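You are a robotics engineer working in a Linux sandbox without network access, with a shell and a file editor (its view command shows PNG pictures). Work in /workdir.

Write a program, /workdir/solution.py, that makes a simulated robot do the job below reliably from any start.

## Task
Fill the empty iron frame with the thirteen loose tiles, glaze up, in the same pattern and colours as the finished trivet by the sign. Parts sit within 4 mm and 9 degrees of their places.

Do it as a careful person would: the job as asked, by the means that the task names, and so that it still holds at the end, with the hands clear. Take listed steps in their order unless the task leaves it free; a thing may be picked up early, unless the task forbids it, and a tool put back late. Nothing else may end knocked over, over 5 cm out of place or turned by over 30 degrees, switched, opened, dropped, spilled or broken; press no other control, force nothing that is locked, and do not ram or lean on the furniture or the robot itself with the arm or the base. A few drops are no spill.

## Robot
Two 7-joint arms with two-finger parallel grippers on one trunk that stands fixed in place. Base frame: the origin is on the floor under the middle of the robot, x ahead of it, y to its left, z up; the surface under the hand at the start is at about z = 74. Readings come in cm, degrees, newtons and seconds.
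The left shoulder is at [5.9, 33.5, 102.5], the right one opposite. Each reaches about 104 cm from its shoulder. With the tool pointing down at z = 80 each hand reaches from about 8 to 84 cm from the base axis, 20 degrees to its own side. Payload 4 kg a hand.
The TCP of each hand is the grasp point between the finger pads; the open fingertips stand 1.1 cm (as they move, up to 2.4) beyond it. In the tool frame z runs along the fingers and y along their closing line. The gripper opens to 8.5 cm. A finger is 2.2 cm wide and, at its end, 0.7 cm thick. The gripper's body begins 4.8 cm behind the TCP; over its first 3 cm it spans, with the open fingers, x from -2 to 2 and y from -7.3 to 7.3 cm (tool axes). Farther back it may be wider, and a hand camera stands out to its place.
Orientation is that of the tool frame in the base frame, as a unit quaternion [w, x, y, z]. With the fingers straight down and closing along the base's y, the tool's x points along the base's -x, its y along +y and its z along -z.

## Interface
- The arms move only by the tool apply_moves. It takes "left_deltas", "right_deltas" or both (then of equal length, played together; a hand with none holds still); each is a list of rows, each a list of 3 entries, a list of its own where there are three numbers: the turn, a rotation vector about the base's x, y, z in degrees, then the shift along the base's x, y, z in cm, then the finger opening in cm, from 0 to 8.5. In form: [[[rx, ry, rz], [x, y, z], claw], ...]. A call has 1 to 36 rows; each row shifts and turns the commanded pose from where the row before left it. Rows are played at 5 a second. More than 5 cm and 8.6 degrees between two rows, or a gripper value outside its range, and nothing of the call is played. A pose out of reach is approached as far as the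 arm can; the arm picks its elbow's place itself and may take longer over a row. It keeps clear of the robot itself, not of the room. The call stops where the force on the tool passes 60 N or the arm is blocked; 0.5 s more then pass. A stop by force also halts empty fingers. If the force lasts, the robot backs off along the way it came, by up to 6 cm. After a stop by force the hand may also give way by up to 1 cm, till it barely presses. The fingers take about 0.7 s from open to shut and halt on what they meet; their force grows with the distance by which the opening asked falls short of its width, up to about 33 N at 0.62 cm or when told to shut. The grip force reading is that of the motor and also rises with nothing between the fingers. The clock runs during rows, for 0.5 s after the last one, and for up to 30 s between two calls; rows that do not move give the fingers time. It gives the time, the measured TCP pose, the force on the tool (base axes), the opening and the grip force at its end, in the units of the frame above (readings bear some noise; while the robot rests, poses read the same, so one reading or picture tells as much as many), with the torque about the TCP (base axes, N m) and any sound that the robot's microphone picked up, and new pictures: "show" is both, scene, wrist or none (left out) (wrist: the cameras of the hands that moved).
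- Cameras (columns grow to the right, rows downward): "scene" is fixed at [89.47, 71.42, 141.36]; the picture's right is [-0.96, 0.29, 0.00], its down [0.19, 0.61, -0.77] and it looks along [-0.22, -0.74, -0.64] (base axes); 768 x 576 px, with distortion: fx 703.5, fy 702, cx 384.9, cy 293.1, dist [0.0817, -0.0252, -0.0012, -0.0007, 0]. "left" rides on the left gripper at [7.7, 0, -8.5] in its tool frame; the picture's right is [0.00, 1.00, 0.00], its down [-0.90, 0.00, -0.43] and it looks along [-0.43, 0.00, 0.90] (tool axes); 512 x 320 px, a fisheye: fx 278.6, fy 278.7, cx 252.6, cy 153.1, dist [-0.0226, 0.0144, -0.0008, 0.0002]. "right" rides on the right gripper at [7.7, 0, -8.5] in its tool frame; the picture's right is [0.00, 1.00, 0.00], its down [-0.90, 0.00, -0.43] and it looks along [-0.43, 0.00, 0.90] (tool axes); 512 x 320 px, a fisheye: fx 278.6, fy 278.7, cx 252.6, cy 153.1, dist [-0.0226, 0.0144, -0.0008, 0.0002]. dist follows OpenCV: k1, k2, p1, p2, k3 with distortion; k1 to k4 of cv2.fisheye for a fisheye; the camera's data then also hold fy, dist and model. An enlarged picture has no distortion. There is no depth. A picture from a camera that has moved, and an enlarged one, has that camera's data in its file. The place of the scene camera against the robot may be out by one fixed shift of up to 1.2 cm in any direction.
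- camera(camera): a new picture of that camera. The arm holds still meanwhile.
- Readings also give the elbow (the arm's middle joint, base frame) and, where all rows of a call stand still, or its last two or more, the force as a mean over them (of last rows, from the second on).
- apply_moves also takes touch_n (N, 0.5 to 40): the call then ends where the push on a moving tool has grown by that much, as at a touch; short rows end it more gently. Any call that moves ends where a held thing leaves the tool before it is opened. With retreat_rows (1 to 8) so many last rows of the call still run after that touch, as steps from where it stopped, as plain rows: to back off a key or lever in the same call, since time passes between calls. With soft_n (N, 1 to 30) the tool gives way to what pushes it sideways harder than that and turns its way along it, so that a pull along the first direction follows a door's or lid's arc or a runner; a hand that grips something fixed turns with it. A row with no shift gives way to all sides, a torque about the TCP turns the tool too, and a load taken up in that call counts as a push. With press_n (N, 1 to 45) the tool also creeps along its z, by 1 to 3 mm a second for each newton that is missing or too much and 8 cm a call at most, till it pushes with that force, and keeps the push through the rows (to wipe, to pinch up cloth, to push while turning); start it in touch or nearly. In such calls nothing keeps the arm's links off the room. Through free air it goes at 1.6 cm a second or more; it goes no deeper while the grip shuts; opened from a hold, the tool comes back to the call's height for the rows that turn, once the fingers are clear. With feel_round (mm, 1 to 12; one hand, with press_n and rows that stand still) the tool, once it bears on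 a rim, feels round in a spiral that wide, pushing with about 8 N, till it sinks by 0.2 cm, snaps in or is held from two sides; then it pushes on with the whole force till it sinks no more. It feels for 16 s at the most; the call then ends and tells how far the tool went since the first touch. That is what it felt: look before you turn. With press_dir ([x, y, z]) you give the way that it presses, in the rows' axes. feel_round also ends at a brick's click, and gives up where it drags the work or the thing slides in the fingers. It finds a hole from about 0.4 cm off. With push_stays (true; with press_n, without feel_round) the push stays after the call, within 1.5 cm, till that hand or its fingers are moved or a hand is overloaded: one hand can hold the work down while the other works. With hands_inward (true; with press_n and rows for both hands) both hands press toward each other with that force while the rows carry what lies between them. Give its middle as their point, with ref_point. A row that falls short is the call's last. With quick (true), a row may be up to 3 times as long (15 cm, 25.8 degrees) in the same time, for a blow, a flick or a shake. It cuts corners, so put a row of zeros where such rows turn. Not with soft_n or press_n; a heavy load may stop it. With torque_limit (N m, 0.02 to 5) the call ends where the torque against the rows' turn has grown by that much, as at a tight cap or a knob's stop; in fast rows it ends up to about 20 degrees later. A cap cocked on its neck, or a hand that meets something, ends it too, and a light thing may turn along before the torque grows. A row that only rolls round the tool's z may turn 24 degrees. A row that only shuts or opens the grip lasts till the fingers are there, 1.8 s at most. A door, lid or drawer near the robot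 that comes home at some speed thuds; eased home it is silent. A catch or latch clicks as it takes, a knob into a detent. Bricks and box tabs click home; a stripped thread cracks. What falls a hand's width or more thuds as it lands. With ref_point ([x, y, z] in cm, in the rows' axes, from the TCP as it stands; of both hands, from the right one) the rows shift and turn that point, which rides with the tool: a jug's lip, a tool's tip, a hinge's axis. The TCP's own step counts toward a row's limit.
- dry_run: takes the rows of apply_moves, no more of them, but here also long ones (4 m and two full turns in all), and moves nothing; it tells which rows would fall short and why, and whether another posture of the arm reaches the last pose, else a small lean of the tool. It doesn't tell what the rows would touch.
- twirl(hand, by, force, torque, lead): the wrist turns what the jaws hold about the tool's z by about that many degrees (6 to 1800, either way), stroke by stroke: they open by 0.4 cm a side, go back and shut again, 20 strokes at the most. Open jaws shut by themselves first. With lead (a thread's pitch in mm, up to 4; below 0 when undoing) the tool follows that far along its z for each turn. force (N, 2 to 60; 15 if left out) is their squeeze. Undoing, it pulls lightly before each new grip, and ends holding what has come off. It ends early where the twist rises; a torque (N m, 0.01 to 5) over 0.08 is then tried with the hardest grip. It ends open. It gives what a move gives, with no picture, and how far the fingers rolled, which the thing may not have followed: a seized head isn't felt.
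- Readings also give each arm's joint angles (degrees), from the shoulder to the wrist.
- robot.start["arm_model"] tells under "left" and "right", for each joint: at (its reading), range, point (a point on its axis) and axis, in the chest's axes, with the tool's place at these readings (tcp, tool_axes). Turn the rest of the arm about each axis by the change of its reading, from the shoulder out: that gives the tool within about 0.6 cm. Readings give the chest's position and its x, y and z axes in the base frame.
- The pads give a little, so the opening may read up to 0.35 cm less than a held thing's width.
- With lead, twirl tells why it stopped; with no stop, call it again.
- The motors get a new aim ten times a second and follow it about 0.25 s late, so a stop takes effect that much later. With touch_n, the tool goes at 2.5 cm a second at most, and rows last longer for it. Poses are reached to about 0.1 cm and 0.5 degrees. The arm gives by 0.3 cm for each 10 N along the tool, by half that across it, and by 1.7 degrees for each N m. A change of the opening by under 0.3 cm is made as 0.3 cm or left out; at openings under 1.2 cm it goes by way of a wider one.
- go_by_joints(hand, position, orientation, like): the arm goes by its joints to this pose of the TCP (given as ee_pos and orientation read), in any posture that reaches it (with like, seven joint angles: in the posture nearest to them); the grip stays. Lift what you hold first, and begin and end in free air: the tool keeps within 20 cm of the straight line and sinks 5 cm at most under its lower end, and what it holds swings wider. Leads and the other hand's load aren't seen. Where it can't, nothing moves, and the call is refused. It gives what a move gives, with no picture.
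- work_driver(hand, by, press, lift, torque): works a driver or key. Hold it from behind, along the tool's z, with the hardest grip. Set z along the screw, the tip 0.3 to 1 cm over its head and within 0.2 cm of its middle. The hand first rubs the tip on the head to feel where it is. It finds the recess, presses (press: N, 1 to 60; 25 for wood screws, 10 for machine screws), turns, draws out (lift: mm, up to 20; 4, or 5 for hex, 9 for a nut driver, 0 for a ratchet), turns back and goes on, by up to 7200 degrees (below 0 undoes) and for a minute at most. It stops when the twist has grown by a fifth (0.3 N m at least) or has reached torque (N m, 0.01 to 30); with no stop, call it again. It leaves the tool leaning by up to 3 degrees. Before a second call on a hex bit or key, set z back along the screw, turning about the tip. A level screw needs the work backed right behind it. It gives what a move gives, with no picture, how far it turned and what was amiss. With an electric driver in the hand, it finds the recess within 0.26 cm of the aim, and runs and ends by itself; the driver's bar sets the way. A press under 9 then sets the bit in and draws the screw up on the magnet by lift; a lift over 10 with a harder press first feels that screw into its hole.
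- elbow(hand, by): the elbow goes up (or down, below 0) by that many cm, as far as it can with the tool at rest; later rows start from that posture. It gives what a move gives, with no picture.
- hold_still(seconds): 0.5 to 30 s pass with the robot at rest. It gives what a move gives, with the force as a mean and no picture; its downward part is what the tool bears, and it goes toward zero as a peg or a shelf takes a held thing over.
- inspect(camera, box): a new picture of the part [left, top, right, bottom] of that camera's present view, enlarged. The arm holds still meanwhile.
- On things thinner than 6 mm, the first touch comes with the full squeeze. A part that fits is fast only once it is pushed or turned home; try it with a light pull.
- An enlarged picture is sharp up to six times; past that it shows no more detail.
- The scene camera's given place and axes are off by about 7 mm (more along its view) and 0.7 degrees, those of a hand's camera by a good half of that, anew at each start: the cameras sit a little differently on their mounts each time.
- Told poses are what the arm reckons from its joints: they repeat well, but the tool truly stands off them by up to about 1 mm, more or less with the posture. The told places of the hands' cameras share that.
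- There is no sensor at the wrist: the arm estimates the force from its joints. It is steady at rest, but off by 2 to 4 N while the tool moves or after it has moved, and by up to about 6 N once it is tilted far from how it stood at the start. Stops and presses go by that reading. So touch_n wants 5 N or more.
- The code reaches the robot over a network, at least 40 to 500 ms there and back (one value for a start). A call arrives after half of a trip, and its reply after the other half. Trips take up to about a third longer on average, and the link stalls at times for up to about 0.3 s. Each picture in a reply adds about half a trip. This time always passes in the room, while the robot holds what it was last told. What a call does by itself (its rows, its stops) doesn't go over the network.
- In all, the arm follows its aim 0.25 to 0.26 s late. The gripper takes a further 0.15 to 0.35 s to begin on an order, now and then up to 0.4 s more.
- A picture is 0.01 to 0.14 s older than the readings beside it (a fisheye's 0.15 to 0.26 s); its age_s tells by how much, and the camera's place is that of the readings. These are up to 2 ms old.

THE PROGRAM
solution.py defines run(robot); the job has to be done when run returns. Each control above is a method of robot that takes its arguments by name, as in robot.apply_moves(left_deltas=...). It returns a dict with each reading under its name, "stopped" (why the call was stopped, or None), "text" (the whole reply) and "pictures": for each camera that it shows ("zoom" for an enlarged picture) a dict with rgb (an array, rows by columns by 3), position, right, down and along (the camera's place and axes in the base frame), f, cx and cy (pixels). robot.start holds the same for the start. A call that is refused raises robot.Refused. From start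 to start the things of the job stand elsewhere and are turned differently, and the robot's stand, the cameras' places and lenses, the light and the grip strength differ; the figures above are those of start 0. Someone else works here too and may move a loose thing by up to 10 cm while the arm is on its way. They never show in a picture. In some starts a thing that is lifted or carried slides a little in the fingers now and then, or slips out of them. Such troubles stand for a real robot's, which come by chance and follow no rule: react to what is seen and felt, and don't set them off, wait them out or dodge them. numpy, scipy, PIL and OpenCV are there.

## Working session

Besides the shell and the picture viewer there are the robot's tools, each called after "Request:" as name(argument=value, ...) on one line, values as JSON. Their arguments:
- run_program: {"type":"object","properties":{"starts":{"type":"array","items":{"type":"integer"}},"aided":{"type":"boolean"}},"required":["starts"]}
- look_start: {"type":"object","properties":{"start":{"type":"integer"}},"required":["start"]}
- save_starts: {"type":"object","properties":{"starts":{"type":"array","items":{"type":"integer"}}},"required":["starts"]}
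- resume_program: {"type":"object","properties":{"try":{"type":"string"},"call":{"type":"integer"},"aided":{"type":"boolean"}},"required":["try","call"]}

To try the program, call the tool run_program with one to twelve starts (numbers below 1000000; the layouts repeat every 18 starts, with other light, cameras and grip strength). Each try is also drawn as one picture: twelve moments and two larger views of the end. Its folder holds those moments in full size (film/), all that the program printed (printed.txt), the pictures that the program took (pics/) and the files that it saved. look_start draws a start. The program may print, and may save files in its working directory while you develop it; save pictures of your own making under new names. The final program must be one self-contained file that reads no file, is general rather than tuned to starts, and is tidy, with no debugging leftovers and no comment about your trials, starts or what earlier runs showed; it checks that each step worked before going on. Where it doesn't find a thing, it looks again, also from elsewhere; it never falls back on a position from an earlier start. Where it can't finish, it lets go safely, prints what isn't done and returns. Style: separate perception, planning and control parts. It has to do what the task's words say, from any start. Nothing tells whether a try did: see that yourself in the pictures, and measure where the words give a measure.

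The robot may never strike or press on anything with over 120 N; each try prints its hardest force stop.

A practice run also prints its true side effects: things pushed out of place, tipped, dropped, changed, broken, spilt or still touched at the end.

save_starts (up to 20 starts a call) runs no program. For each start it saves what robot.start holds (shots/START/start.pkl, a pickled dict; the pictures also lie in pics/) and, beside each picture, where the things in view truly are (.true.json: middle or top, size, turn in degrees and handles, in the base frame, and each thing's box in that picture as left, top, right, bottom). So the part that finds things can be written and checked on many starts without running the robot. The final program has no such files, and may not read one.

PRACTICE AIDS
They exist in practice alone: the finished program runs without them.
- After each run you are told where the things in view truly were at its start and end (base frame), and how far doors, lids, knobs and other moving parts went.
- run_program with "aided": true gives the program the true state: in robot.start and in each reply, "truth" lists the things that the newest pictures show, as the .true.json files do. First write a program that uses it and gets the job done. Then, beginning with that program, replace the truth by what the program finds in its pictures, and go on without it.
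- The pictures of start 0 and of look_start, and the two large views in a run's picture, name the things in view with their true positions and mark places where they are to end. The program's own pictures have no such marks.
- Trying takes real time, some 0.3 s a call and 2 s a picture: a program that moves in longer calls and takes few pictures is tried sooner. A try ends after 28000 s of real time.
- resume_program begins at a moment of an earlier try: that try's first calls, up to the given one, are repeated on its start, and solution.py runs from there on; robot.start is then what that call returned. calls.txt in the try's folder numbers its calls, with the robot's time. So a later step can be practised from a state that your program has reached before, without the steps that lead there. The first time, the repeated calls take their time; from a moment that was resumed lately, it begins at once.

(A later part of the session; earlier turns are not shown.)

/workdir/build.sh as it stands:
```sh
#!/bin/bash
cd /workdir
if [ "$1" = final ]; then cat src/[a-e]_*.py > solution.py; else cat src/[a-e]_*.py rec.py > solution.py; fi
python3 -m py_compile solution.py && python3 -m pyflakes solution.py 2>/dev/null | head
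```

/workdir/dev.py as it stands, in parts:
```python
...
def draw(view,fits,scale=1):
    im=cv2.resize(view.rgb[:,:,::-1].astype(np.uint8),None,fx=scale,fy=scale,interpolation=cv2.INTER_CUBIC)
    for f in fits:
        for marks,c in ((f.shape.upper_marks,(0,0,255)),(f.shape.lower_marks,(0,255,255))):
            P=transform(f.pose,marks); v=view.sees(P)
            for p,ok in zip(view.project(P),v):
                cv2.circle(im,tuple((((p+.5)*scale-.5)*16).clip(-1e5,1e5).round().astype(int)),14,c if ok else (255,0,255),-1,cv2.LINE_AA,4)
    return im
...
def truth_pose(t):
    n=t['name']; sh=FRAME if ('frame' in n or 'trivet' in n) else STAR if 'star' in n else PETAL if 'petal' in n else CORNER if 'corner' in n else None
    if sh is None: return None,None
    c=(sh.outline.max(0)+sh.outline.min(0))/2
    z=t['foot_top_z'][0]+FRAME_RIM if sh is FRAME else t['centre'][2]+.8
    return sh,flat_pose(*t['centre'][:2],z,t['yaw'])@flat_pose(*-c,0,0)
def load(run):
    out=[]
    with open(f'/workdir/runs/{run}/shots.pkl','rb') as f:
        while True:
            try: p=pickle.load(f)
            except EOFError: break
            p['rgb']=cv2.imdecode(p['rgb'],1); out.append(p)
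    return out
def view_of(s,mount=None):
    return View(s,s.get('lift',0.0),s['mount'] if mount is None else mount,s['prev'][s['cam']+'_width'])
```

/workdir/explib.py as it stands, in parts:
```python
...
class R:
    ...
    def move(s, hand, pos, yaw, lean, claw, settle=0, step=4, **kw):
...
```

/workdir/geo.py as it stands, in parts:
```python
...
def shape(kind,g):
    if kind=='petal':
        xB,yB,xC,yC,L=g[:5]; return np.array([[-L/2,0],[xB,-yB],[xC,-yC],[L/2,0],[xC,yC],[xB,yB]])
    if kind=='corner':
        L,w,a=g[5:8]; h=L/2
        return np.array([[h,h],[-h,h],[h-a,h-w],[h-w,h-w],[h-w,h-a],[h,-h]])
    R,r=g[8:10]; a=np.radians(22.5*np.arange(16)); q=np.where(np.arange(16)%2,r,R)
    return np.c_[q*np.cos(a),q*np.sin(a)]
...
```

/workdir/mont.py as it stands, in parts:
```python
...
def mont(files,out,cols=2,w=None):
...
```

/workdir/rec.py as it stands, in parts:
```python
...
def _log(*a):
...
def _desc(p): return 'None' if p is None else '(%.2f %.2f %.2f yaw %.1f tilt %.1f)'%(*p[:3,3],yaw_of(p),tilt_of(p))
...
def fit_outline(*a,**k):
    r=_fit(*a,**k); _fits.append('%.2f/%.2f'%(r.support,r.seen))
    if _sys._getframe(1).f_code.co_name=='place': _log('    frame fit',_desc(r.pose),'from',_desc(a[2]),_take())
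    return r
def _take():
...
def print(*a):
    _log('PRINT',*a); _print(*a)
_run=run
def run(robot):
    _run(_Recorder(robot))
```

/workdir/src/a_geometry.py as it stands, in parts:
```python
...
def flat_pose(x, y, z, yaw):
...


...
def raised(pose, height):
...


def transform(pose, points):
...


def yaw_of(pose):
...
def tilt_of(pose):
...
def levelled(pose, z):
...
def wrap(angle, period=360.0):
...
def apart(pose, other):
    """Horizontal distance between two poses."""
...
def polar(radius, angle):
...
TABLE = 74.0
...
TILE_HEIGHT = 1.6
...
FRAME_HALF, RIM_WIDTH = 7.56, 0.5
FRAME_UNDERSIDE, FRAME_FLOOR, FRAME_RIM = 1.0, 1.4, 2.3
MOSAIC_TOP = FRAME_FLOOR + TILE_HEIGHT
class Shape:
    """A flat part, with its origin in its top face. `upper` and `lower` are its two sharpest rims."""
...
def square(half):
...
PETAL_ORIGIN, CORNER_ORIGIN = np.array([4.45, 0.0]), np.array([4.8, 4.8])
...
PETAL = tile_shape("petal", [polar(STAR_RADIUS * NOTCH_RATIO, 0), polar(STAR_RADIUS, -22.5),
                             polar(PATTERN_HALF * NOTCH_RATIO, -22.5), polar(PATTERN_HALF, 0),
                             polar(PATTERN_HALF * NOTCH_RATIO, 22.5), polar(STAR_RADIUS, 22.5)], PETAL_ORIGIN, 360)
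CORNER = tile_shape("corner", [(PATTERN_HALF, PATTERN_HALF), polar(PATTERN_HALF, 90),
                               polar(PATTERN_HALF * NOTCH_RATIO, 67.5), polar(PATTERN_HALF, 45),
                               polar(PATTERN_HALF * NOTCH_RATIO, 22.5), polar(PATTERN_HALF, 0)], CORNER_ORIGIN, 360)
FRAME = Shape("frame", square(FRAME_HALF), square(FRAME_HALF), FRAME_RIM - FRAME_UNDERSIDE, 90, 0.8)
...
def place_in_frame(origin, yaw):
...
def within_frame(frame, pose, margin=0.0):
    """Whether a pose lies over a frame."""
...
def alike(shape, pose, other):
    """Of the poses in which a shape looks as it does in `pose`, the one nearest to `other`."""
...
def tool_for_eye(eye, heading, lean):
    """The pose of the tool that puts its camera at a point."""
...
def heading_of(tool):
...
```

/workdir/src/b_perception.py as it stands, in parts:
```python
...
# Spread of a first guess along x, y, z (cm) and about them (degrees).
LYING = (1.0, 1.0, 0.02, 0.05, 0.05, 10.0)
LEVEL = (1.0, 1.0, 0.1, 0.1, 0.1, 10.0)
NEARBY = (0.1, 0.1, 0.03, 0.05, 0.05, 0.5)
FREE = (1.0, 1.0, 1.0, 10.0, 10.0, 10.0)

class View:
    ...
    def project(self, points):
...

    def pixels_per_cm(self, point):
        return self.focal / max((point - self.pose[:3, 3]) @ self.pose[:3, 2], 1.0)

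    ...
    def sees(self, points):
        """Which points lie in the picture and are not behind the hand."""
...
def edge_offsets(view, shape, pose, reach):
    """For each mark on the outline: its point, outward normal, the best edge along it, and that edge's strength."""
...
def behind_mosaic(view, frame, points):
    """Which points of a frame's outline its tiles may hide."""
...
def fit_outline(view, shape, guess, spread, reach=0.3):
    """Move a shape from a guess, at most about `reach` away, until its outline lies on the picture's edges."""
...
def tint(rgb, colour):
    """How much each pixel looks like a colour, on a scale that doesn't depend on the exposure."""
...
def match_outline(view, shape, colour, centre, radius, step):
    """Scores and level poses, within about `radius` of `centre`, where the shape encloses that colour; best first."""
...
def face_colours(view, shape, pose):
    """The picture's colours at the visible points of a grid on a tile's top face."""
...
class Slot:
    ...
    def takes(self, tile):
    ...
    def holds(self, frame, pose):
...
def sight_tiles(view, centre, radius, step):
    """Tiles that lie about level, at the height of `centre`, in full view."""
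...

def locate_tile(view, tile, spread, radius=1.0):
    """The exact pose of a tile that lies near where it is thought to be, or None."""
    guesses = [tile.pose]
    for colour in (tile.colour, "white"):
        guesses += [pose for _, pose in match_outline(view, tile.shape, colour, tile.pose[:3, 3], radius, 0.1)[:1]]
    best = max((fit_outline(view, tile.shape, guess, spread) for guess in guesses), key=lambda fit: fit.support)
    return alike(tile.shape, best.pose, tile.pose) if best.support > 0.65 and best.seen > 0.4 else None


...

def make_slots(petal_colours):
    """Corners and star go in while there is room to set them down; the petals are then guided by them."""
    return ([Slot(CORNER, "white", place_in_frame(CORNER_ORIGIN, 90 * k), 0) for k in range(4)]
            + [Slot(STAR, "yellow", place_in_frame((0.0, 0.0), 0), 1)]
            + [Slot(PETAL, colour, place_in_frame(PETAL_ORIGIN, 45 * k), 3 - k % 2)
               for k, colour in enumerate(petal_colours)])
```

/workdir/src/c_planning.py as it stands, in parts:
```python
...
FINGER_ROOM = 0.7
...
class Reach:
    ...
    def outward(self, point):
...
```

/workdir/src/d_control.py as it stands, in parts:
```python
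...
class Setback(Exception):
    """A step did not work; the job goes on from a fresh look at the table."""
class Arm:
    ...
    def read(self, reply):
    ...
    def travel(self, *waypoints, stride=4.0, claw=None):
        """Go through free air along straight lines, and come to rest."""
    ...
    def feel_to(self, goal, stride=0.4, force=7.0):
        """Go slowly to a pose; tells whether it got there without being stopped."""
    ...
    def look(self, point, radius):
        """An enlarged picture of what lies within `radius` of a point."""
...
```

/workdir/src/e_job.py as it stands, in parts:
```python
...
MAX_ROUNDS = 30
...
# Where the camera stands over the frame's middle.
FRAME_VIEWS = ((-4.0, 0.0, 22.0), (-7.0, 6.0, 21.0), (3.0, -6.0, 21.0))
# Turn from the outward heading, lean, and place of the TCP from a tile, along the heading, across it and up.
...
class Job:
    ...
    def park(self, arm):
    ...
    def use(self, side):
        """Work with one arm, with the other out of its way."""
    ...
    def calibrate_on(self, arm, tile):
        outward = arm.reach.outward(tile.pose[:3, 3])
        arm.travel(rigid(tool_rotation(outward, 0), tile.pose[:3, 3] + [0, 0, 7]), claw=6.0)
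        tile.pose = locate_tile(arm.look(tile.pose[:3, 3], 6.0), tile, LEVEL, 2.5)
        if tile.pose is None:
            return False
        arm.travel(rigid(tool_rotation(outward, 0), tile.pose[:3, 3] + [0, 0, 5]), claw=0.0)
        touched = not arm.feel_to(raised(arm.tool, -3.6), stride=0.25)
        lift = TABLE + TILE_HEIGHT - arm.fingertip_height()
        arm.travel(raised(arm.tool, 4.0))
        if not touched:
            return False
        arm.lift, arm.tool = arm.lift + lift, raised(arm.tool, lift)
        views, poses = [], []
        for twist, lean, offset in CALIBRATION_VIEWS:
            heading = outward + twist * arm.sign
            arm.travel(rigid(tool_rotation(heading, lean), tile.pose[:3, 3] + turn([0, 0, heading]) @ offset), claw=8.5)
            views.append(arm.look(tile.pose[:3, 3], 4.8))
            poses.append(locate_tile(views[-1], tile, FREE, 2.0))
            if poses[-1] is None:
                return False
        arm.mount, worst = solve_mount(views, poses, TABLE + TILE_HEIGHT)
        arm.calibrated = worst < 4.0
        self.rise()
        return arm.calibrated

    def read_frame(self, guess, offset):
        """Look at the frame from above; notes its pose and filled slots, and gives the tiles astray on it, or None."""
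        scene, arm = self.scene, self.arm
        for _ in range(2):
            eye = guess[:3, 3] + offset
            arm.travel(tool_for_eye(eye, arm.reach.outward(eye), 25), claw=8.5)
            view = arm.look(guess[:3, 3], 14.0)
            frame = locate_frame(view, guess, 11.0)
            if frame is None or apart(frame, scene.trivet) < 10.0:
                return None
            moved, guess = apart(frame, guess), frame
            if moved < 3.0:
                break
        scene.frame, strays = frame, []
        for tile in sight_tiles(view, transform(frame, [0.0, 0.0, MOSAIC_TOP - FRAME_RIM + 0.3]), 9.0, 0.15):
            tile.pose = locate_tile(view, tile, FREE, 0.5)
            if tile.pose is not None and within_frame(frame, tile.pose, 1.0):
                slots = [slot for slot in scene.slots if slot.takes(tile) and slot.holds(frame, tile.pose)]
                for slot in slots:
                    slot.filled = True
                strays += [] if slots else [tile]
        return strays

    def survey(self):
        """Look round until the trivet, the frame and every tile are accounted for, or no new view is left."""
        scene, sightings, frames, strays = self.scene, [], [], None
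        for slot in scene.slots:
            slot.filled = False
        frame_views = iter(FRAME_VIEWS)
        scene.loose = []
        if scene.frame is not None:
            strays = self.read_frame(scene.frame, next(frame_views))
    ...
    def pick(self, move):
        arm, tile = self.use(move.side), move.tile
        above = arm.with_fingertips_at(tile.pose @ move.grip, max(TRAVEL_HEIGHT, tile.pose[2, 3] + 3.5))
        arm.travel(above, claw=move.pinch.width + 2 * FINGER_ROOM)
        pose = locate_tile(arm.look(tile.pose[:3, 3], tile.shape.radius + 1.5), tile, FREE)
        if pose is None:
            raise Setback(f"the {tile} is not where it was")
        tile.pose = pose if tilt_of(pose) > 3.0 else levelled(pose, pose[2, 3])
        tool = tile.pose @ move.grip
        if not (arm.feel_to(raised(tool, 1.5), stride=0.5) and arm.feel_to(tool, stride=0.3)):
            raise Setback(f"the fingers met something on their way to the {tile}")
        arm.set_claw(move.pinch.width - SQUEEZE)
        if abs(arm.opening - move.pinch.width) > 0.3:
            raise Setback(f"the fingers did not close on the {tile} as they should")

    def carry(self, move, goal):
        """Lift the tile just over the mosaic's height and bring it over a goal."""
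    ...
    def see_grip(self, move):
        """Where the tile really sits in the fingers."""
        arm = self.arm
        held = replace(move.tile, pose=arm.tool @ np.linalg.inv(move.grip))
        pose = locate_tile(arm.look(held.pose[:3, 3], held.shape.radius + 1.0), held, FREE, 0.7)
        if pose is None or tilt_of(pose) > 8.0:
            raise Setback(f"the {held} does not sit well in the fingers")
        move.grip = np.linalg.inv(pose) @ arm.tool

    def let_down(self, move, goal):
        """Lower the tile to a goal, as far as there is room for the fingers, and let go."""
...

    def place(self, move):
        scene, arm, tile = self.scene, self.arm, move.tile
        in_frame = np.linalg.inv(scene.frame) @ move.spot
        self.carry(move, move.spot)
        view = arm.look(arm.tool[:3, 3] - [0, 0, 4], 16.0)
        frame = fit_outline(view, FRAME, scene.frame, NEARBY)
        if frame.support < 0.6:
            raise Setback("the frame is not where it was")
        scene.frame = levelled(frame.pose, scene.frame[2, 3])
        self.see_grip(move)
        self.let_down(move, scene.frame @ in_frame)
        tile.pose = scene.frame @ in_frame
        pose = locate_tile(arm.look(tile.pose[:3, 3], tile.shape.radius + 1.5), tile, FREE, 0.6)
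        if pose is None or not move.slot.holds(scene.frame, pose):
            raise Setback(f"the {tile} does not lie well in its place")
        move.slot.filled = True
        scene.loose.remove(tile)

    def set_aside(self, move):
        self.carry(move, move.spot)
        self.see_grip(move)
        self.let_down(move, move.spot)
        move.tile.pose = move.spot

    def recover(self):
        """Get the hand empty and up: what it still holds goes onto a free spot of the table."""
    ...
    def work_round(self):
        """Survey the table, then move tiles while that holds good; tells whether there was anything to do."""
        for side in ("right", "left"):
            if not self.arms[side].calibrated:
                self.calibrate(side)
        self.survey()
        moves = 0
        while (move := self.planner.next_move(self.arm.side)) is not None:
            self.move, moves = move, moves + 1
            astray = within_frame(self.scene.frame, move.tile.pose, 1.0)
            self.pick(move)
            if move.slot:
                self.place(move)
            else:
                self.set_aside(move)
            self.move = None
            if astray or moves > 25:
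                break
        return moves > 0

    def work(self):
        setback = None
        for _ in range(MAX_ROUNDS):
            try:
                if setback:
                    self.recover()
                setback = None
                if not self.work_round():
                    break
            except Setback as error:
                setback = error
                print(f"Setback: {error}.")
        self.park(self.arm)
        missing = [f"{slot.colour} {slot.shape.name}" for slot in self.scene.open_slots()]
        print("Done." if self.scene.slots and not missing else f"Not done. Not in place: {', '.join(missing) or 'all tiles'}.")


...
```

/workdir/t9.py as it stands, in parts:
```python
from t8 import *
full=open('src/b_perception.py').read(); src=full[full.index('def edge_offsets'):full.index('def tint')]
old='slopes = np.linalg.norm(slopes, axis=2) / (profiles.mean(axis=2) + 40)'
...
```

```bash
cd /workdir && cat > t11.py <<'E'
from dev import *
import sys
ims=[]
for run in sys.argv[1:]:
    S=load(run); G=collections.defaultdict(list)
    for k,s in enumerate(S):
        if s['chain'][1] in('place','read_frame') and s['f']<400:
            v=view_of(s); ts=[t for t in s['truth'] if 'frame' in t['name']]
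            if not ts: continue
            _,p=truth_pose(ts[0]); f=fit_outline(v,FRAME,p,(.3,.3,.03,.05,.05,1))
            e=np.r_[f.pose[:3,3]-p[:3,3],wrap(yaw_of(f.pose)-yaw_of(p),90),f.support]
            G[s['cam'],s['chain'][1]].append(e)
            if s['chain'][1]=='place': ims.append((f.support,draw(v,[f]),run,k,e))
    for key,a in sorted(G.items()):
        a=np.array(a); print(run,key,len(a),'mean',a.mean(0),'std',a.std(0),'min support %.2f'%a[:,4].min())
ims.sort(key=lambda x:x[0]); 
for i in ims[:6]: print(i[2:])
mont([i[1] for i in ims[:6]],'tmp/a.png',3)
E
python3 t11.py 007_start0 007_start1
```

```text
007_start0 ('left', 'place') 12 mean [ 0.03 -0.03  0.   -0.36  0.81] std [0.16 0.05 0.   0.15 0.21] min support 0.45
007_start0 ('left', 'read_frame') 26 mean [-0.15 -0.02 -0.01 -0.26  1.  ] std [0.03 0.03 0.02 0.04 0.  ] min support 1.00
007_start0 ('right', 'place') 13 mean [-0.07  0.02 -0.   -0.2   0.96] std [0.06 0.08 0.   0.09 0.04] min support 0.87
007_start0 ('right', 'read_frame') 16 mean [ 0.03 -0.03 -0.08 -0.18  1.  ] std [0.02 0.03 0.01 0.03 0.  ] min support 1.00
007_start1 ('left', 'place') 9 mean [ 0.05  0.06 -0.    0.31  0.79] std [0.15 0.17 0.   0.62 0.19] min support 0.48
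007_start1 ('left', 'read_frame') 30 mean [-0.01  0.18 -0.03  0.37  0.99] std [0.04 0.04 0.01 0.35 0.03] min support 0.91
007_start1 ('right', 'place') 9 mean [ 0.01  0.08  0.   -0.19  0.87] std [0.1  0.07 0.   0.39 0.09] min support 0.68
007_start1 ('right', 'read_frame') 13 mean [ 0.01  0.01 -0.03 -0.29  0.99] std [0.03 0.02 0.02 0.36 0.02] min support 0.96
('007_start0', 134, array([-0.13, -0.05,  0.01, -0.43,  0.45]))
('007_start0', 210, array([-0.12, -0.  , -0.  , -0.39,  0.45]))
('007_start0', 164, array([-0.14, -0.08, -0.  , -0.48,  0.47]))
('007_start1', 105, array([-0.08,  0.16, -0.  ,  0.59,  0.48]))
('007_start1', 161, array([-0.07,  0.13,  0.  ,  0.56,  0.52]))
('007_start1', 187, array([ 0.29,  0.1 , -0.  , -0.97,  0.64]))
```

View /workdir/tmp/a.png

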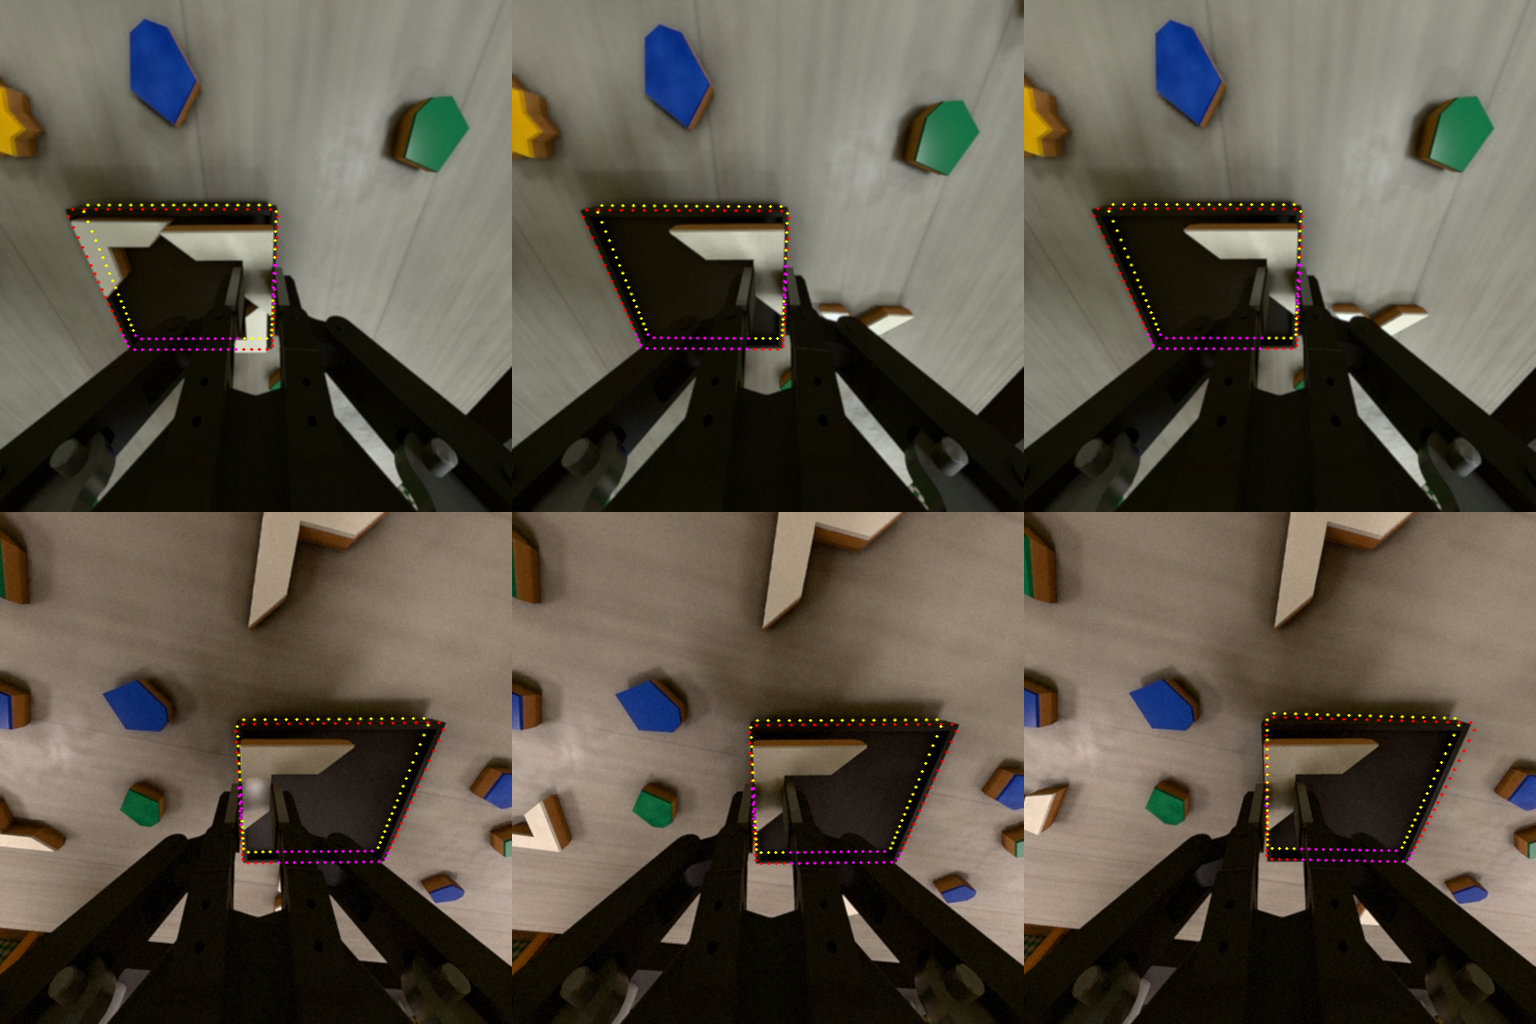

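```bash
cd /workdir && cat > t12.py <<'E'
from dev import *
import dev
for run in ('007_start0','007_start1'):
    S=load(run); G=collections.defaultdict(list)
    for k,s in enumerate(S):
        if s['chain'][1] in('place','see_grip','pick') and s['f']>400 and s['truth']:
            v=view_of(s)
            c=[(np.linalg.norm(v.project(p[:3,3][None])[0]-256),p,t) for t in s['truth'] for sh,p in [truth_pose(t)] if sh is CORNER]
            if not c: continue
            d,p,t=min(c,key=lambda x:x[0])
            if d>110 or t['tilt']>1 or np.hypot(p[0,3]-66,p[1,3]-5)>11: continue
            f=fit_outline(v,CORNER,p,FREE)
            if f.seen<.6: continue
            e=v.pose[:3,3]; q=e+(f.pose[:3,3]-e)*(p[2,3]-e[2])/(f.pose[2,3]-e[2])
            G[s['cam'],int(round(heading_of(s['tool'])/45)*45)].append(np.r_[(q-p[:3,3])[:2],wrap(yaw_of(f.pose)-yaw_of(p)),f.pose[2,3]-p[2,3]])
    for key,a in sorted(G.items()):
        a=np.array(a); print(run,key,len(a),'mean',a.mean(0),'std',a.std(0))
# frame silhouettes from oblique survey views
S=load('007_start0')
s=S[134]; v=view_of(s); cv2.imwrite('tmp/b.png',cv2.resize((255*(v.rgb[170:300,40:300,::-1]/255)**.6).astype(np.uint8),None,fx=5,fy=5,interpolation=cv2.INTER_CUBIC))
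for under in (0.8,1.0,1.2,1.4,1.6,1.8):
    dev.FRAME=Shape("frame", square(FRAME_HALF), square(FRAME_HALF), FRAME_RIM - under, 90, 0.8); out=[]
    for k in (134,210,164,63):
        s=S[k]; v=view_of(s); p=flat_pose(*[t for t in s['truth'] if 'frame' in t['name']][0]['centre'][:2],76.3,0)
        f=dev.fit_outline(v,dev.FRAME,p,(.3,.3,.03,.05,.05,1)); out.append('%s %.2f'%(f.pose[:2,3]-p[:2,3],f.support))
    print(under,out)
E
python3 t12.py
```

```text
007_start0 ('left', -90) 6 mean [-0.18 -0.   -0.21  0.11] std [0.03 0.05 0.27 0.03]
007_start0 ('left', 0) 9 mean [-0.2   0.02 -0.17  0.1 ] std [0.04 0.03 0.32 0.04]
007_start0 ('right', 0) 17 mean [-0.   -0.07 -0.49 -0.01] std [0.03 0.04 0.25 0.03]
007_start0 ('right', 90) 11 mean [-0.02 -0.07 -0.16  0.05] std [0.02 0.02 0.22 0.02]
007_start1 ('left', 0) 19 mean [-0.02  0.13 -0.1  -0.04] std [0.11 0.05 0.67 0.37]
007_start1 ('right', 0) 3 mean [ 0.03  0.02 -0.67  0.09] std [0.01 0.01 0.16 0.02]
007_start1 ('right', 90) 8 mean [ 0.04  0.   -0.68  0.13] std [0.04 0.03 0.21 0.02]
0.8 ['[-0.13 -0.01] 0.45', '[-0.13 -0.23] 0.91', '[-0.14 -0.03] 0.43', '[-0.18  0.03] 0.96']
1.0 ['[-0.13 -0.05] 0.45', '[-0.12 -0.  ] 0.45', '[-0.14 -0.08] 0.47', '[-0.15  0.03] 0.96']
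1.2 ['[-0.14  0.21] 0.84', '[-0.12 -0.05] 0.48', '[-0.15  0.2 ] 0.83', '[-0.12  0.03] 0.96']
1.4 ['[-0.14  0.16] 0.84', '[-0.12 -0.1 ] 0.48', '[-0.15  0.15] 0.83', '[-0.09  0.03] 0.93']
1.6 ['[-0.14  0.1 ] 0.84', '[-0.12  0.15] 0.87', '[-0.15  0.1 ] 0.83', '[-0.06  0.03] 0.93']
1.8 ['[-0.14  0.05] 0.87', '[-0.12  0.1 ] 0.84', '[-0.15  0.05] 0.80', '[-0.03  0.03] 0.96']
```

View /workdir/tmp/b.png

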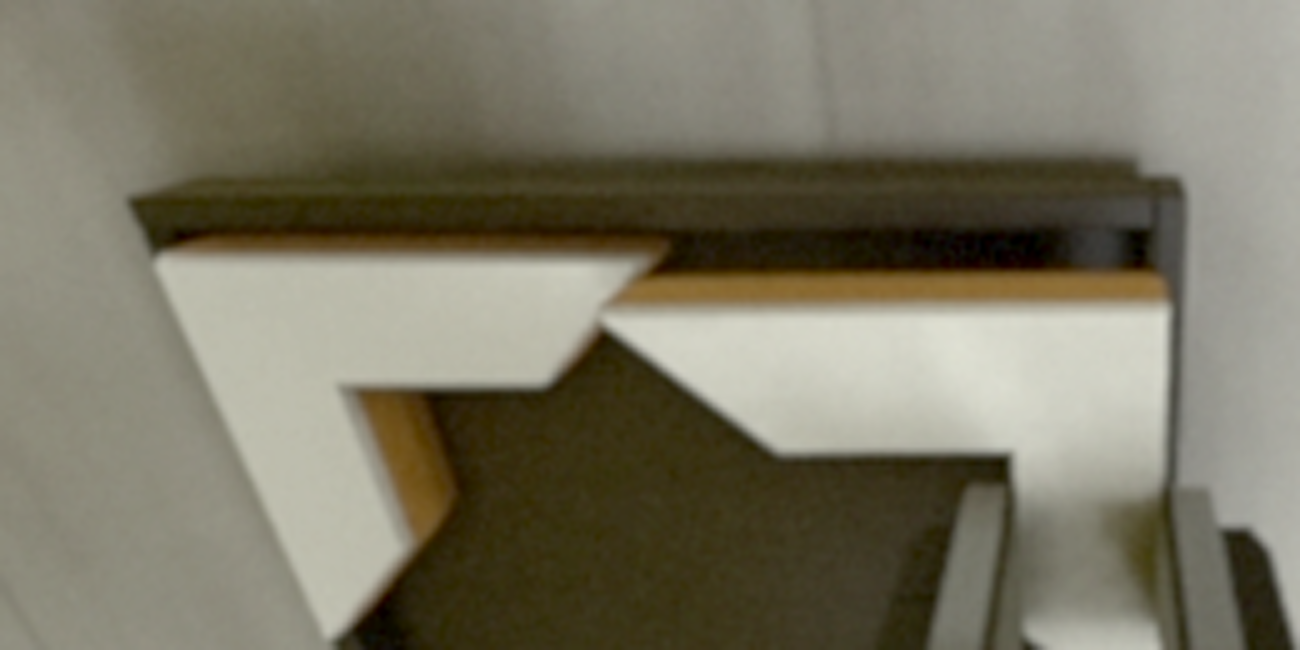

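```bash
cd /workdir && python3 - <<'E'
s=open('src/b_perception.py').read()
s=s.replace('''LYING = (1.0, 1.0, 0.02, 0.05, 0.05, 10.0)
LEVEL = (1.0, 1.0, 0.1, 0.1, 0.1, 10.0)
NEARBY = (0.1, 0.1, 0.03, 0.05, 0.05, 0.5)
''','''LEVEL = (1.0, 1.0, 0.3, 0.1, 0.1, 10.0)
''')
s=s.replace('''    def pixels_per_cm(self, point):''','''    def settled(self, pose, z):
        """The level pose at height z that lies on the same line of sight."""
        eye = self.pose[:3, 3]
        return flat_pose(*(eye + (pose[:3, 3] - eye) * (z - eye[2]) / (pose[2, 3] - eye[2])), yaw_of(pose))

    def pixels_per_cm(self, point):''')
i=s.index('def locate_tile'); j=s.index('def make_slots')
s=s[:i]+'''def locate_tile(view, tile, radius=1.0):
    """The exact pose of a tile that lies near where it is thought to be, or None."""
    guesses = [tile.pose]
    for colour in {tile.colour, "white"}:  # glare can whiten any glaze
        guesses += [pose for _, pose in match_outline(view, tile.shape, colour, tile.pose[:3, 3], radius, 0.1)[:1]]
    best = max((fit_outline(view, tile.shape, guess, FREE) for guess in guesses), key=lambda fit: fit.support)
    return alike(tile.shape, best.pose, tile.pose) if best.support > 0.65 and best.seen > 0.3 else None


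def locate_lying(view, tile, radius=1.0):
    """Like locate_tile, and more exact where the tile lies flat on the table, in the frame or on other tiles."""
    pose = locate_tile(view, tile, radius)
    if pose is None or tilt_of(pose) > 4.5:
        return pose
    levels = TABLE + np.array([TILE_HEIGHT, MOSAIC_TOP, MOSAIC_TOP + TILE_HEIGHT])
    level = levels[np.abs(levels - pose[2, 3]).argmin()]
    doubt = 0.017 * np.linalg.norm(pose[:3, 3] - view.pose[:3, 3])
    return view.settled(pose, level) if abs(level - pose[2, 3]) < doubt else pose


def locate_frame(view, guess, radius):
    """The exact pose of the frame, if it lies within `radius` of a guess; else None."""
    guesses = [pose for _, pose in match_outline(view, FRAME, "iron", guess[:3, 3], radius, 0.2)[:1]] + [guess]
    best = max((fit_outline(view, FRAME, pose, LEVEL) for pose in guesses), key=lambda fit: fit.support * fit.seen)
    if best.support < 0.7 or best.seen < 0.2:
        return None
    return view.settled(alike(FRAME, best.pose, guess), TABLE + FRAME_RIM)


def frame_stands_at(view, frame):
    """Whether the frame's sides, in both directions, show about where they should."""
    points, _, _, strengths = edge_offsets(view, FRAME, frame, 0.5)
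    visible = view.sees(points) & ~behind_mosaic(view, frame, points)
    along_x = np.abs(FRAME.mark_directions[:, 0]) > 0.5
    return all(np.mean(strengths[marks] > 0.3) > 0.3 for marks in (visible & along_x, visible & ~along_x)
               if marks.sum() > 6)


def read_trivets(view, stars):
    """For each star with a whole rosette round it: the pose of that trivet's frame and its petals' colours."""
    for star in stars:
        middle = raised(view.settled(star, TABLE + MOSAIC_TOP), FRAME_RIM - MOSAIC_TOP)
        choices = [middle, middle @ flat_pose(0, 0, 0, 45)]
        petals = [face_colours(view, PETAL, middle @ place_in_frame(PETAL_ORIGIN, 45 * k)) for k in range(8)]
        corners = [np.concatenate([face_colours(view, CORNER, frame @ place_in_frame(CORNER_ORIGIN, 90 * k))
                                   for k in range(4)]) for frame in choices]
        if min(map(len, petals)) < 20 or min(map(len, corners)) < 100:
            continue
        shades = np.array([[np.percentile(tint(petal, colour), 25) for colour in ("blue", "green")] for petal in petals])
        if shades.max(axis=1).min() > 0.15:
            turned = int(np.argmax([np.mean(tint(corner, "white")) for corner in corners]))
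            yield choices[turned], [("blue", "green")[k] for k in np.roll(shades.argmax(axis=1), -turned)]


'''+s[j:]
open('src/b_perception.py','w').write(s)

s=open('src/e_job.py').read()
s=s.replace("locate_tile(arm.look(tile.pose[:3, 3], 6.0), tile, LEVEL, 2.5)","locate_tile(arm.look(tile.pose[:3, 3], 6.0), tile, 2.5)")
s=s.replace('''        if not touched:
            return False
        arm.lift, arm.tool = arm.lift + lift, raised(arm.tool, lift)
''','''        if not touched:
            return False
        arm.lift, arm.tool = arm.lift + lift, raised(arm.tool, lift)
        tile.pose = levelled(tile.pose, TABLE + TILE_HEIGHT)
''')
s=s.replace("locate_tile(views[-1], tile, FREE, 2.0)","locate_tile(views[-1], tile, 2.0)")
s=s.replace("FRAME_VIEWS = ((-4.0, 0.0, 22.0), (-7.0, 6.0, 21.0), (3.0, -6.0, 21.0))","FRAME_VIEWS = ((-3.0, 0.0, 21.0), (-6.0, 5.5, 21.0), (3.0, -5.5, 21.0))")
i=s.index('    def read_frame'); j=s.index('    def survey')
s=s[:i]+'''    def measure_frame(self, guess, offset=FRAME_VIEWS[0]):
        """Note the frame's pose as the hand at work sees it from above; gives that view, or None."""
        arm = self.arm
        for _ in range(2):
            eye = guess[:3, 3] + offset
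            arm.travel(tool_for_eye(eye, arm.reach.outward(eye), 25), claw=8.5)
            view = arm.look(guess[:3, 3], 12.5)
            frame = locate_frame(view, guess, 1.5)
            if frame is None or apart(frame, self.scene.trivet) < 10.0:
                return None
            if apart(frame, guess) < 3.0:
                self.scene.frame = frame
                return view
            guess = frame
        return None

    def read_frame(self, guess, offset):
        """Note the frame's pose and its filled slots; gives the tiles astray on it, or None if it is not there."""
        scene, view, strays = self.scene, self.measure_frame(guess, offset), []
        if view is None:
            return None
        for tile in sight_tiles(view, transform(scene.frame, [0.0, 0.0, MOSAIC_TOP - FRAME_RIM + 0.3]), 9.0, 0.15):
            tile.pose = locate_lying(view, tile, 0.5)
            if tile.pose is not None and within_frame(scene.frame, tile.pose, 1.0):
                slots = [slot for slot in scene.slots if slot.takes(tile) and slot.holds(scene.frame, tile.pose)]
                for slot in slots:
                    slot.filled = True
                strays += [] if slots else [tile]
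        return strays

'''+s[j:]
s=s.replace('''        arm.travel(above, claw=move.pinch.width + 2 * FINGER_ROOM)
        pose = locate_tile(arm.look(tile.pose[:3, 3], tile.shape.radius + 1.5), tile, FREE)
        if pose is None:
            raise Setback(f"the {tile} is not where it was")
        tile.pose = pose if tilt_of(pose) > 3.0 else levelled(pose, pose[2, 3])
        tool = tile.pose @ move.grip
        if not (arm.feel_to(raised(tool, 1.5), stride=0.5) and arm.feel_to(tool, stride=0.3)):
''','''        arm.travel(above, claw=8.5)
        pose = locate_lying(arm.look(tile.pose[:3, 3], tile.shape.radius + 1.5), tile)
        if pose is None:
            raise Setback(f"the {tile} is not where it was")
        tile.pose, tool = pose, pose @ move.grip
        arm.travel(raised(tool, 2.3), stride=0.8, claw=move.pinch.width + 2 * FINGER_ROOM)
        if not arm.feel_to(tool):
''')
s=s.replace("held, FREE, 0.7)","held, 0.7)")
s=s.replace('''        move.grip = np.linalg.inv(pose) @ arm.tool
''','''        move.grip = np.linalg.inv(pose if tilt_of(pose) > 2.5 else levelled(pose, pose[2, 3])) @ arm.tool
''')
i=s.index('    def place(self'); j=s.index('    def set_aside')
s=s[:i]+'''    def place(self, move):
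        scene, arm, tile = self.scene, self.use(move.side), move.tile
        planned_frame = scene.frame
        if self.measure_frame(planned_frame) is None:
            raise Setback("the frame is not where it was")
        goal = scene.frame @ np.linalg.inv(planned_frame) @ move.spot
        self.pick(move)
        self.carry(move, goal)
        if not frame_stands_at(arm.look(scene.frame[:3, 3], 11.0), scene.frame):
            raise Setback("the frame has moved")
        self.see_grip(move)
        self.let_down(move, goal)
        tile.pose = goal
        pose = locate_lying(arm.look(goal[:3, 3], tile.shape.radius + 1.5), tile, 0.6)
        if pose is None or not move.slot.holds(scene.frame, pose):
            raise Setback(f"the {tile} does not lie well in its place")
        move.slot.filled = True
        scene.loose.remove(tile)

'''+s[j:]
s=s.replace('''    def set_aside(self, move):
''','''    def set_aside(self, move):
        self.pick(move)
''')
s=s.replace('''            self.pick(move)
            if move.slot:''','''            if move.slot:''')
s=s.replace('''        setback = None
        for _ in range(MAX_ROUNDS):
            try:
                if setback:
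                    self.recover()
                setback = None
                if not self.work_round():
                    break
            except Setback as error:
                setback = error
                print(f"Setback: {error}.")
        self.park(self.arm)
''','''        for _ in range(MAX_ROUNDS):
            try:
                if not self.work_round():
                    break
            except Setback as setback:
                print(f"Setback: {setback}.")
                try:
                    self.recover()
                except Setback as setback:
                    print(f"Setback: {setback}.")
                    self.recover()
        self.park(self.arm)
''')
open('src/e_job.py','w').write(s)

s=open('rec.py').read()
s=s.replace("""    if _sys._getframe(1).f_code.co_name=='place': _log('    frame fit',_desc(r.pose),'from',_desc(a[2]),_take())
""","")
s=s.replace("_run=run\n","MAX_ROUNDS=5\n_run=run\n")
open('rec.py','w').write(s)
E
cat > t13.py <<'E'
from dev import *
import sys
ok=[];bad=[]
rng=np.random.default_rng(0)
for run in sys.argv[1:]:
    for k,s in enumerate(load(run)):
        if s['chain'][1]=='place' and s['f']<400:
            v=view_of(s); _,p=truth_pose([t for t in s['truth'] if 'frame' in t['name']][0])
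            ok.append(frame_stands_at(v,p))
            for a in range(0,360,45): bad.append(frame_stands_at(v,p@flat_pose(*polar(rng.uniform(1.5,8),a),0,0)))
print(np.mean(ok),len(ok),np.mean(bad))
E
python3 t13.py 007_start0 007_start1; ./build.sh
```

```text
1.0 43 0.06976744186046512
```

```bash
cd /workdir && python3 - <<'E'
s=open('src/e_job.py').read()
s=s.replace("def measure_frame(self, guess, offset=FRAME_VIEWS[0]):","def measure_frame(self, guess, radius, offset=FRAME_VIEWS[0]):")
s=s.replace("locate_frame(view, guess, 1.5)","locate_frame(view, guess, radius)")
s=s.replace("self.measure_frame(guess, offset), []","self.measure_frame(guess, 11.0, offset), []")
s=s.replace("self.measure_frame(planned_frame) is None","self.measure_frame(planned_frame, 1.0) is None")
open('src/e_job.py','w').write(s)
E
./build.sh
```

```text
(no output)
```

Request:
run_program(starts=[0,1,2,10], aided=true)

```text
start 0: the program ran to its end; ended at 440 s after 269 calls; force stops 0; side effects: none; picture: runs/008_start0/film.png
truly, at the start (base frame, cm): empty iron frame middle [68.0, 5.0, 75.1], turned -90.0 degrees; star tile middle [79.1, -8.4, 74.8], turned 47.0 degrees; green petal tile middle [58.4, 21.1, 74.8], turned 13.0 degrees; green petal tile middle [70.1, -18.9, 74.8], turned 39.0 degrees; green petal tile middle [81.1, 24.0, 74.8], turned -173.0 degrees; green petal tile middle [50.4, -6.9, 74.8], turned 116.0 degrees; blue petal tile middle [67.4, -10.0, 74.8], turned 97.0 degrees; blue petal tile middle [69.4, 31.8, 74.8], turned -33.0 degrees; blue petal tile middle [59.1, -18.1, 74.8], turned 103.0 degrees; blue petal tile middle [66.9, 19.5, 74.8], turned 57.0 degrees; corner tile middle [58.9, 34.1, 74.8], turned 71.0 degrees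; corner tile middle [65.3, -30.9, 74.8], turned -148.0 degrees; corner tile middle [84.7, 14.8, 74.8], turned 20.0 degrees; corner tile middle [79.9, -26.5, 74.8], turned 101.0 degrees
truly, at the end (base frame, cm): empty iron frame middle [68.0, 5.0, 75.1], turned -90.0 degrees; star tile middle [68.0, 5.1, 76.2], turned 44.0 degrees; green petal tile middle [72.6, 5.0, 76.2], turned 1.0 degrees; green petal tile middle [68.1, 0.4, 76.2], turned -91.0 degrees; green petal tile middle [63.4, 5.2, 76.2], turned 179.0 degrees; green petal tile middle [68.1, 9.7, 76.2], turned 90.0 degrees; blue petal tile middle [64.9, 8.3, 76.2], turned 134.0 degrees; blue petal tile middle [71.3, 1.9, 76.2], turned -46.0 degrees; blue petal tile middle [64.7, 1.8, 76.2], turned -135.0 degrees; blue petal tile middle [71.3, 8.4, 76.2], turned 45.0 degrees; corner tile middle [64.5, 8.6, 76.2], turned 89.0 degrees; corner tile middle [71.5, 1.5, 76.2], turned -90.0 degrees; corner tile middle [71.6, 8.6, 76.2], turned 0.0 degrees; corner tile middle [64.4, 1.5, 76.2], turned 180.0 degrees
Not done. Not in place: green petal, green petal, green petal, blue petal, blue petal.

start 1: the program ran to its end; ended at 417 s after 242 calls; force stops 0; side effects: none; picture: runs/008_start1/film.png
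truly, at the start (base frame, cm): empty iron frame middle [64.3, 5.0, 75.1], turned -77.0 degrees; star tile middle [87.0, -3.1, 74.8], turned 78.0 degrees; green petal tile middle [59.6, 22.0, 74.8], turned 24.0 degrees; green petal tile middle [69.6, -21.9, 74.8], turned -9.0 degrees; green petal tile middle [76.0, 30.3, 74.8], turned -148.0 degrees; green petal tile middle [61.9, -11.5, 74.8], turned 86.0 degrees; blue petal tile middle [68.6, -10.6, 74.8], turned 52.0 degrees; blue petal tile middle [67.0, 32.6, 74.8], turned -61.0 degrees; blue petal tile middle [53.2, -15.4, 74.8], turned 95.0 degrees; blue petal tile middle [69.1, 21.9, 74.8], turned 76.0 degrees; corner tile middle [57.1, 34.7, 74.8], turned 117.0 degrees; corner tile middle [56.5, -28.5, 74.8], turned 175.0 degrees; corner tile middle [79.2, 11.6, 74.8], turned 2.0 degrees; corner tile middle [83.6, -19.5, 74.8], turned 103.0 degrees
truly, at the end (base frame, cm): empty iron frame middle [64.3, 5.0, 75.1], turned -77.0 degrees; star tile middle [64.3, 4.9, 76.2], turned 104.0 degrees; green petal tile middle [59.6, 22.0, 74.8], turned 24.0 degrees; green petal tile middle [69.6, -21.9, 74.8], turned -9.0 degrees; green petal tile middle [76.0, 30.3, 74.8], turned -148.0 degrees; green petal tile middle [61.9, -11.5, 74.8], turned 86.0 degrees; blue petal tile middle [60.4, 7.2, 76.2], turned 152.0 degrees; blue petal tile middle [68.1, 2.6, 76.2], turned -31.0 degrees; blue petal tile middle [61.8, 1.2, 76.2], turned -122.0 degrees; blue petal tile middle [66.7, 8.8, 76.2], turned 60.0 degrees; corner tile middle [67.0, 9.2, 76.2], turned 12.0 degrees; corner tile middle [61.5, 0.8, 76.2], turned -167.0 degrees; corner tile middle [68.4, 2.3, 76.2], turned -78.0 degrees; corner tile middle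 [59.9, 7.7, 76.2], turned 102.0 degrees
Setback: the left arm was stopped: stopped in row 5 (left hand): the held thing left the tool; the commanded pose is now the measured one.
Not done. Not in place: green petal, green petal, blue petal, green petal, green petal, blue petal.

start 2: the program ran to its end; ended at 482 s after 301 calls; force stops 0; side effects: none; picture: runs/008_start2/film.png
truly, at the start (base frame, cm): empty iron frame middle [67.1, 3.7, 75.1], turned -94.0 degrees; star tile middle [77.3, -11.1, 74.8], turned 48.0 degrees; green petal tile middle [53.1, 16.2, 74.8], turned 6.0 degrees; green petal tile middle [67.6, -18.1, 74.8], turned 43.0 degrees; green petal tile middle [78.5, 23.9, 74.8], turned 159.0 degrees; green petal tile middle [53.9, -8.6, 74.8], turned 132.0 degrees; blue petal tile middle [64.5, -9.9, 74.8], turned 69.0 degrees; blue petal tile middle [63.5, 29.3, 74.8], turned -44.0 degrees; blue petal tile middle [50.2, -17.1, 74.8], turned 122.0 degrees; blue petal tile middle [68.9, 21.0, 74.8], turned 23.0 degrees; corner tile middle [62.1, 38.8, 74.8], turned 76.0 degrees; corner tile middle [69.6, -31.6, 74.8], turned -154.0 degrees; corner tile middle [80.1, 15.3, 74.8], turned 12.0 degrees; corner tile middle [77.4, -20.5, 74.8], turned 97.0 degrees
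truly, at the end (base frame, cm): empty iron frame middle [67.1, 3.7, 75.1], turned -94.0 degrees; star tile middle [67.1, 3.7, 76.2], turned 41.0 degrees; green petal tile middle [71.8, 3.4, 76.2], turned -4.0 degrees; green petal tile middle [66.9, -0.8, 76.2], turned -94.0 degrees; green petal tile middle [67.4, 8.2, 76.2], turned 89.0 degrees; green petal tile middle [62.6, 3.9, 76.2], turned 178.0 degrees; blue petal tile middle [64.1, 7.1, 76.2], turned 134.0 degrees; blue petal tile middle [70.1, 0.3, 76.2], turned -48.0 degrees; blue petal tile middle [63.7, 0.6, 76.2], turned -139.0 degrees; blue petal tile middle [70.7, 6.8, 76.2], turned 42.0 degrees; corner tile middle [63.8, 7.5, 76.2], turned 88.0 degrees; corner tile middle [70.4, 0.0, 76.2], turned -94.0 degrees; corner tile middle [70.9, 7.0, 76.2], turned -3.0 degrees; corner tile middle [63.4, 0.4, 76.2], turned 176.0 degrees
Setback: the right arm was stopped: stopped in row 5 (right hand): the held thing left the tool; the commanded pose is now the measured one.
Setback: the white corner does not lie well in its place.
Not done. Not in place: green petal, blue petal, green petal, blue petal, green petal, blue petal, green petal, blue petal.

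start 10: the program ran to its end; ended at 668 s after 347 calls; force stops 0; side effects: none; picture: runs/008_start10/film.png
truly, at the start (base frame, cm): empty iron frame middle [64.9, 6.3, 75.1], turned -89.0 degrees; star tile middle [78.2, -13.4, 74.8], turned 24.0 degrees; green petal tile middle [53.8, 19.1, 74.8], turned 20.0 degrees; green petal tile middle [66.6, -22.9, 74.8], turned 27.0 degrees; green petal tile middle [78.0, 29.9, 74.8], turned 178.0 degrees; green petal tile middle [49.5, -5.5, 74.8], turned 149.0 degrees; blue petal tile middle [63.5, -9.8, 74.8], turned 90.0 degrees; blue petal tile middle [71.0, 28.8, 74.8], turned -63.0 degrees; blue petal tile middle [51.4, -14.4, 74.8], turned 79.0 degrees; blue petal tile middle [67.1, 19.8, 74.8], turned 52.0 degrees; corner tile middle [54.8, 28.7, 74.8], turned 121.0 degrees; corner tile middle [56.8, -29.7, 74.8], turned -168.0 degrees; corner tile middle [81.5, 15.5, 74.8], turned 0.0 degrees; corner tile middle [93.9, -11.7, 74.8], turned 153.0 degrees
truly, at the end (base frame, cm): empty iron frame middle [64.9, 6.3, 75.1], turned -89.0 degrees; star tile middle [64.9, 6.3, 76.2], turned 46.0 degrees; green petal tile middle [53.8, 19.1, 74.8], turned 20.0 degrees; green petal tile middle [66.6, -22.9, 74.8], turned 27.0 degrees; green petal tile middle [78.0, 29.9, 74.8], turned 178.0 degrees; green petal tile middle [53.1, -0.7, 74.8], turned 162.0 degrees; blue petal tile middle [61.7, 9.4, 76.2], turned 137.0 degrees; blue petal tile middle [68.1, 3.2, 76.2], turned -39.0 degrees; blue petal tile middle [61.6, 3.0, 76.2], turned -132.0 degrees; blue petal tile middle [68.1, 9.5, 76.2], turned 46.0 degrees; corner tile middle [61.3, 9.8, 76.2], turned 91.0 degrees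; corner tile middle [61.4, 2.7, 76.2], turned -179.0 degrees; corner tile middle [68.3, 9.8, 76.2], turned 1.0 degrees; corner tile middle [68.5, 2.7, 76.2], turned -89.0 degrees
Setback: the right hand found no tile to set its camera by.
Setback: the white corner does not sit well in the fingers.
Setback: the right arm fell short of its goal.
Setback: the left arm was stopped: stopped in row 5 (left hand): the held thing left the tool; the commanded pose is now the measured one.
Not done. Not in place: green petal, blue petal, green petal, green petal, blue petal, green petal.
```

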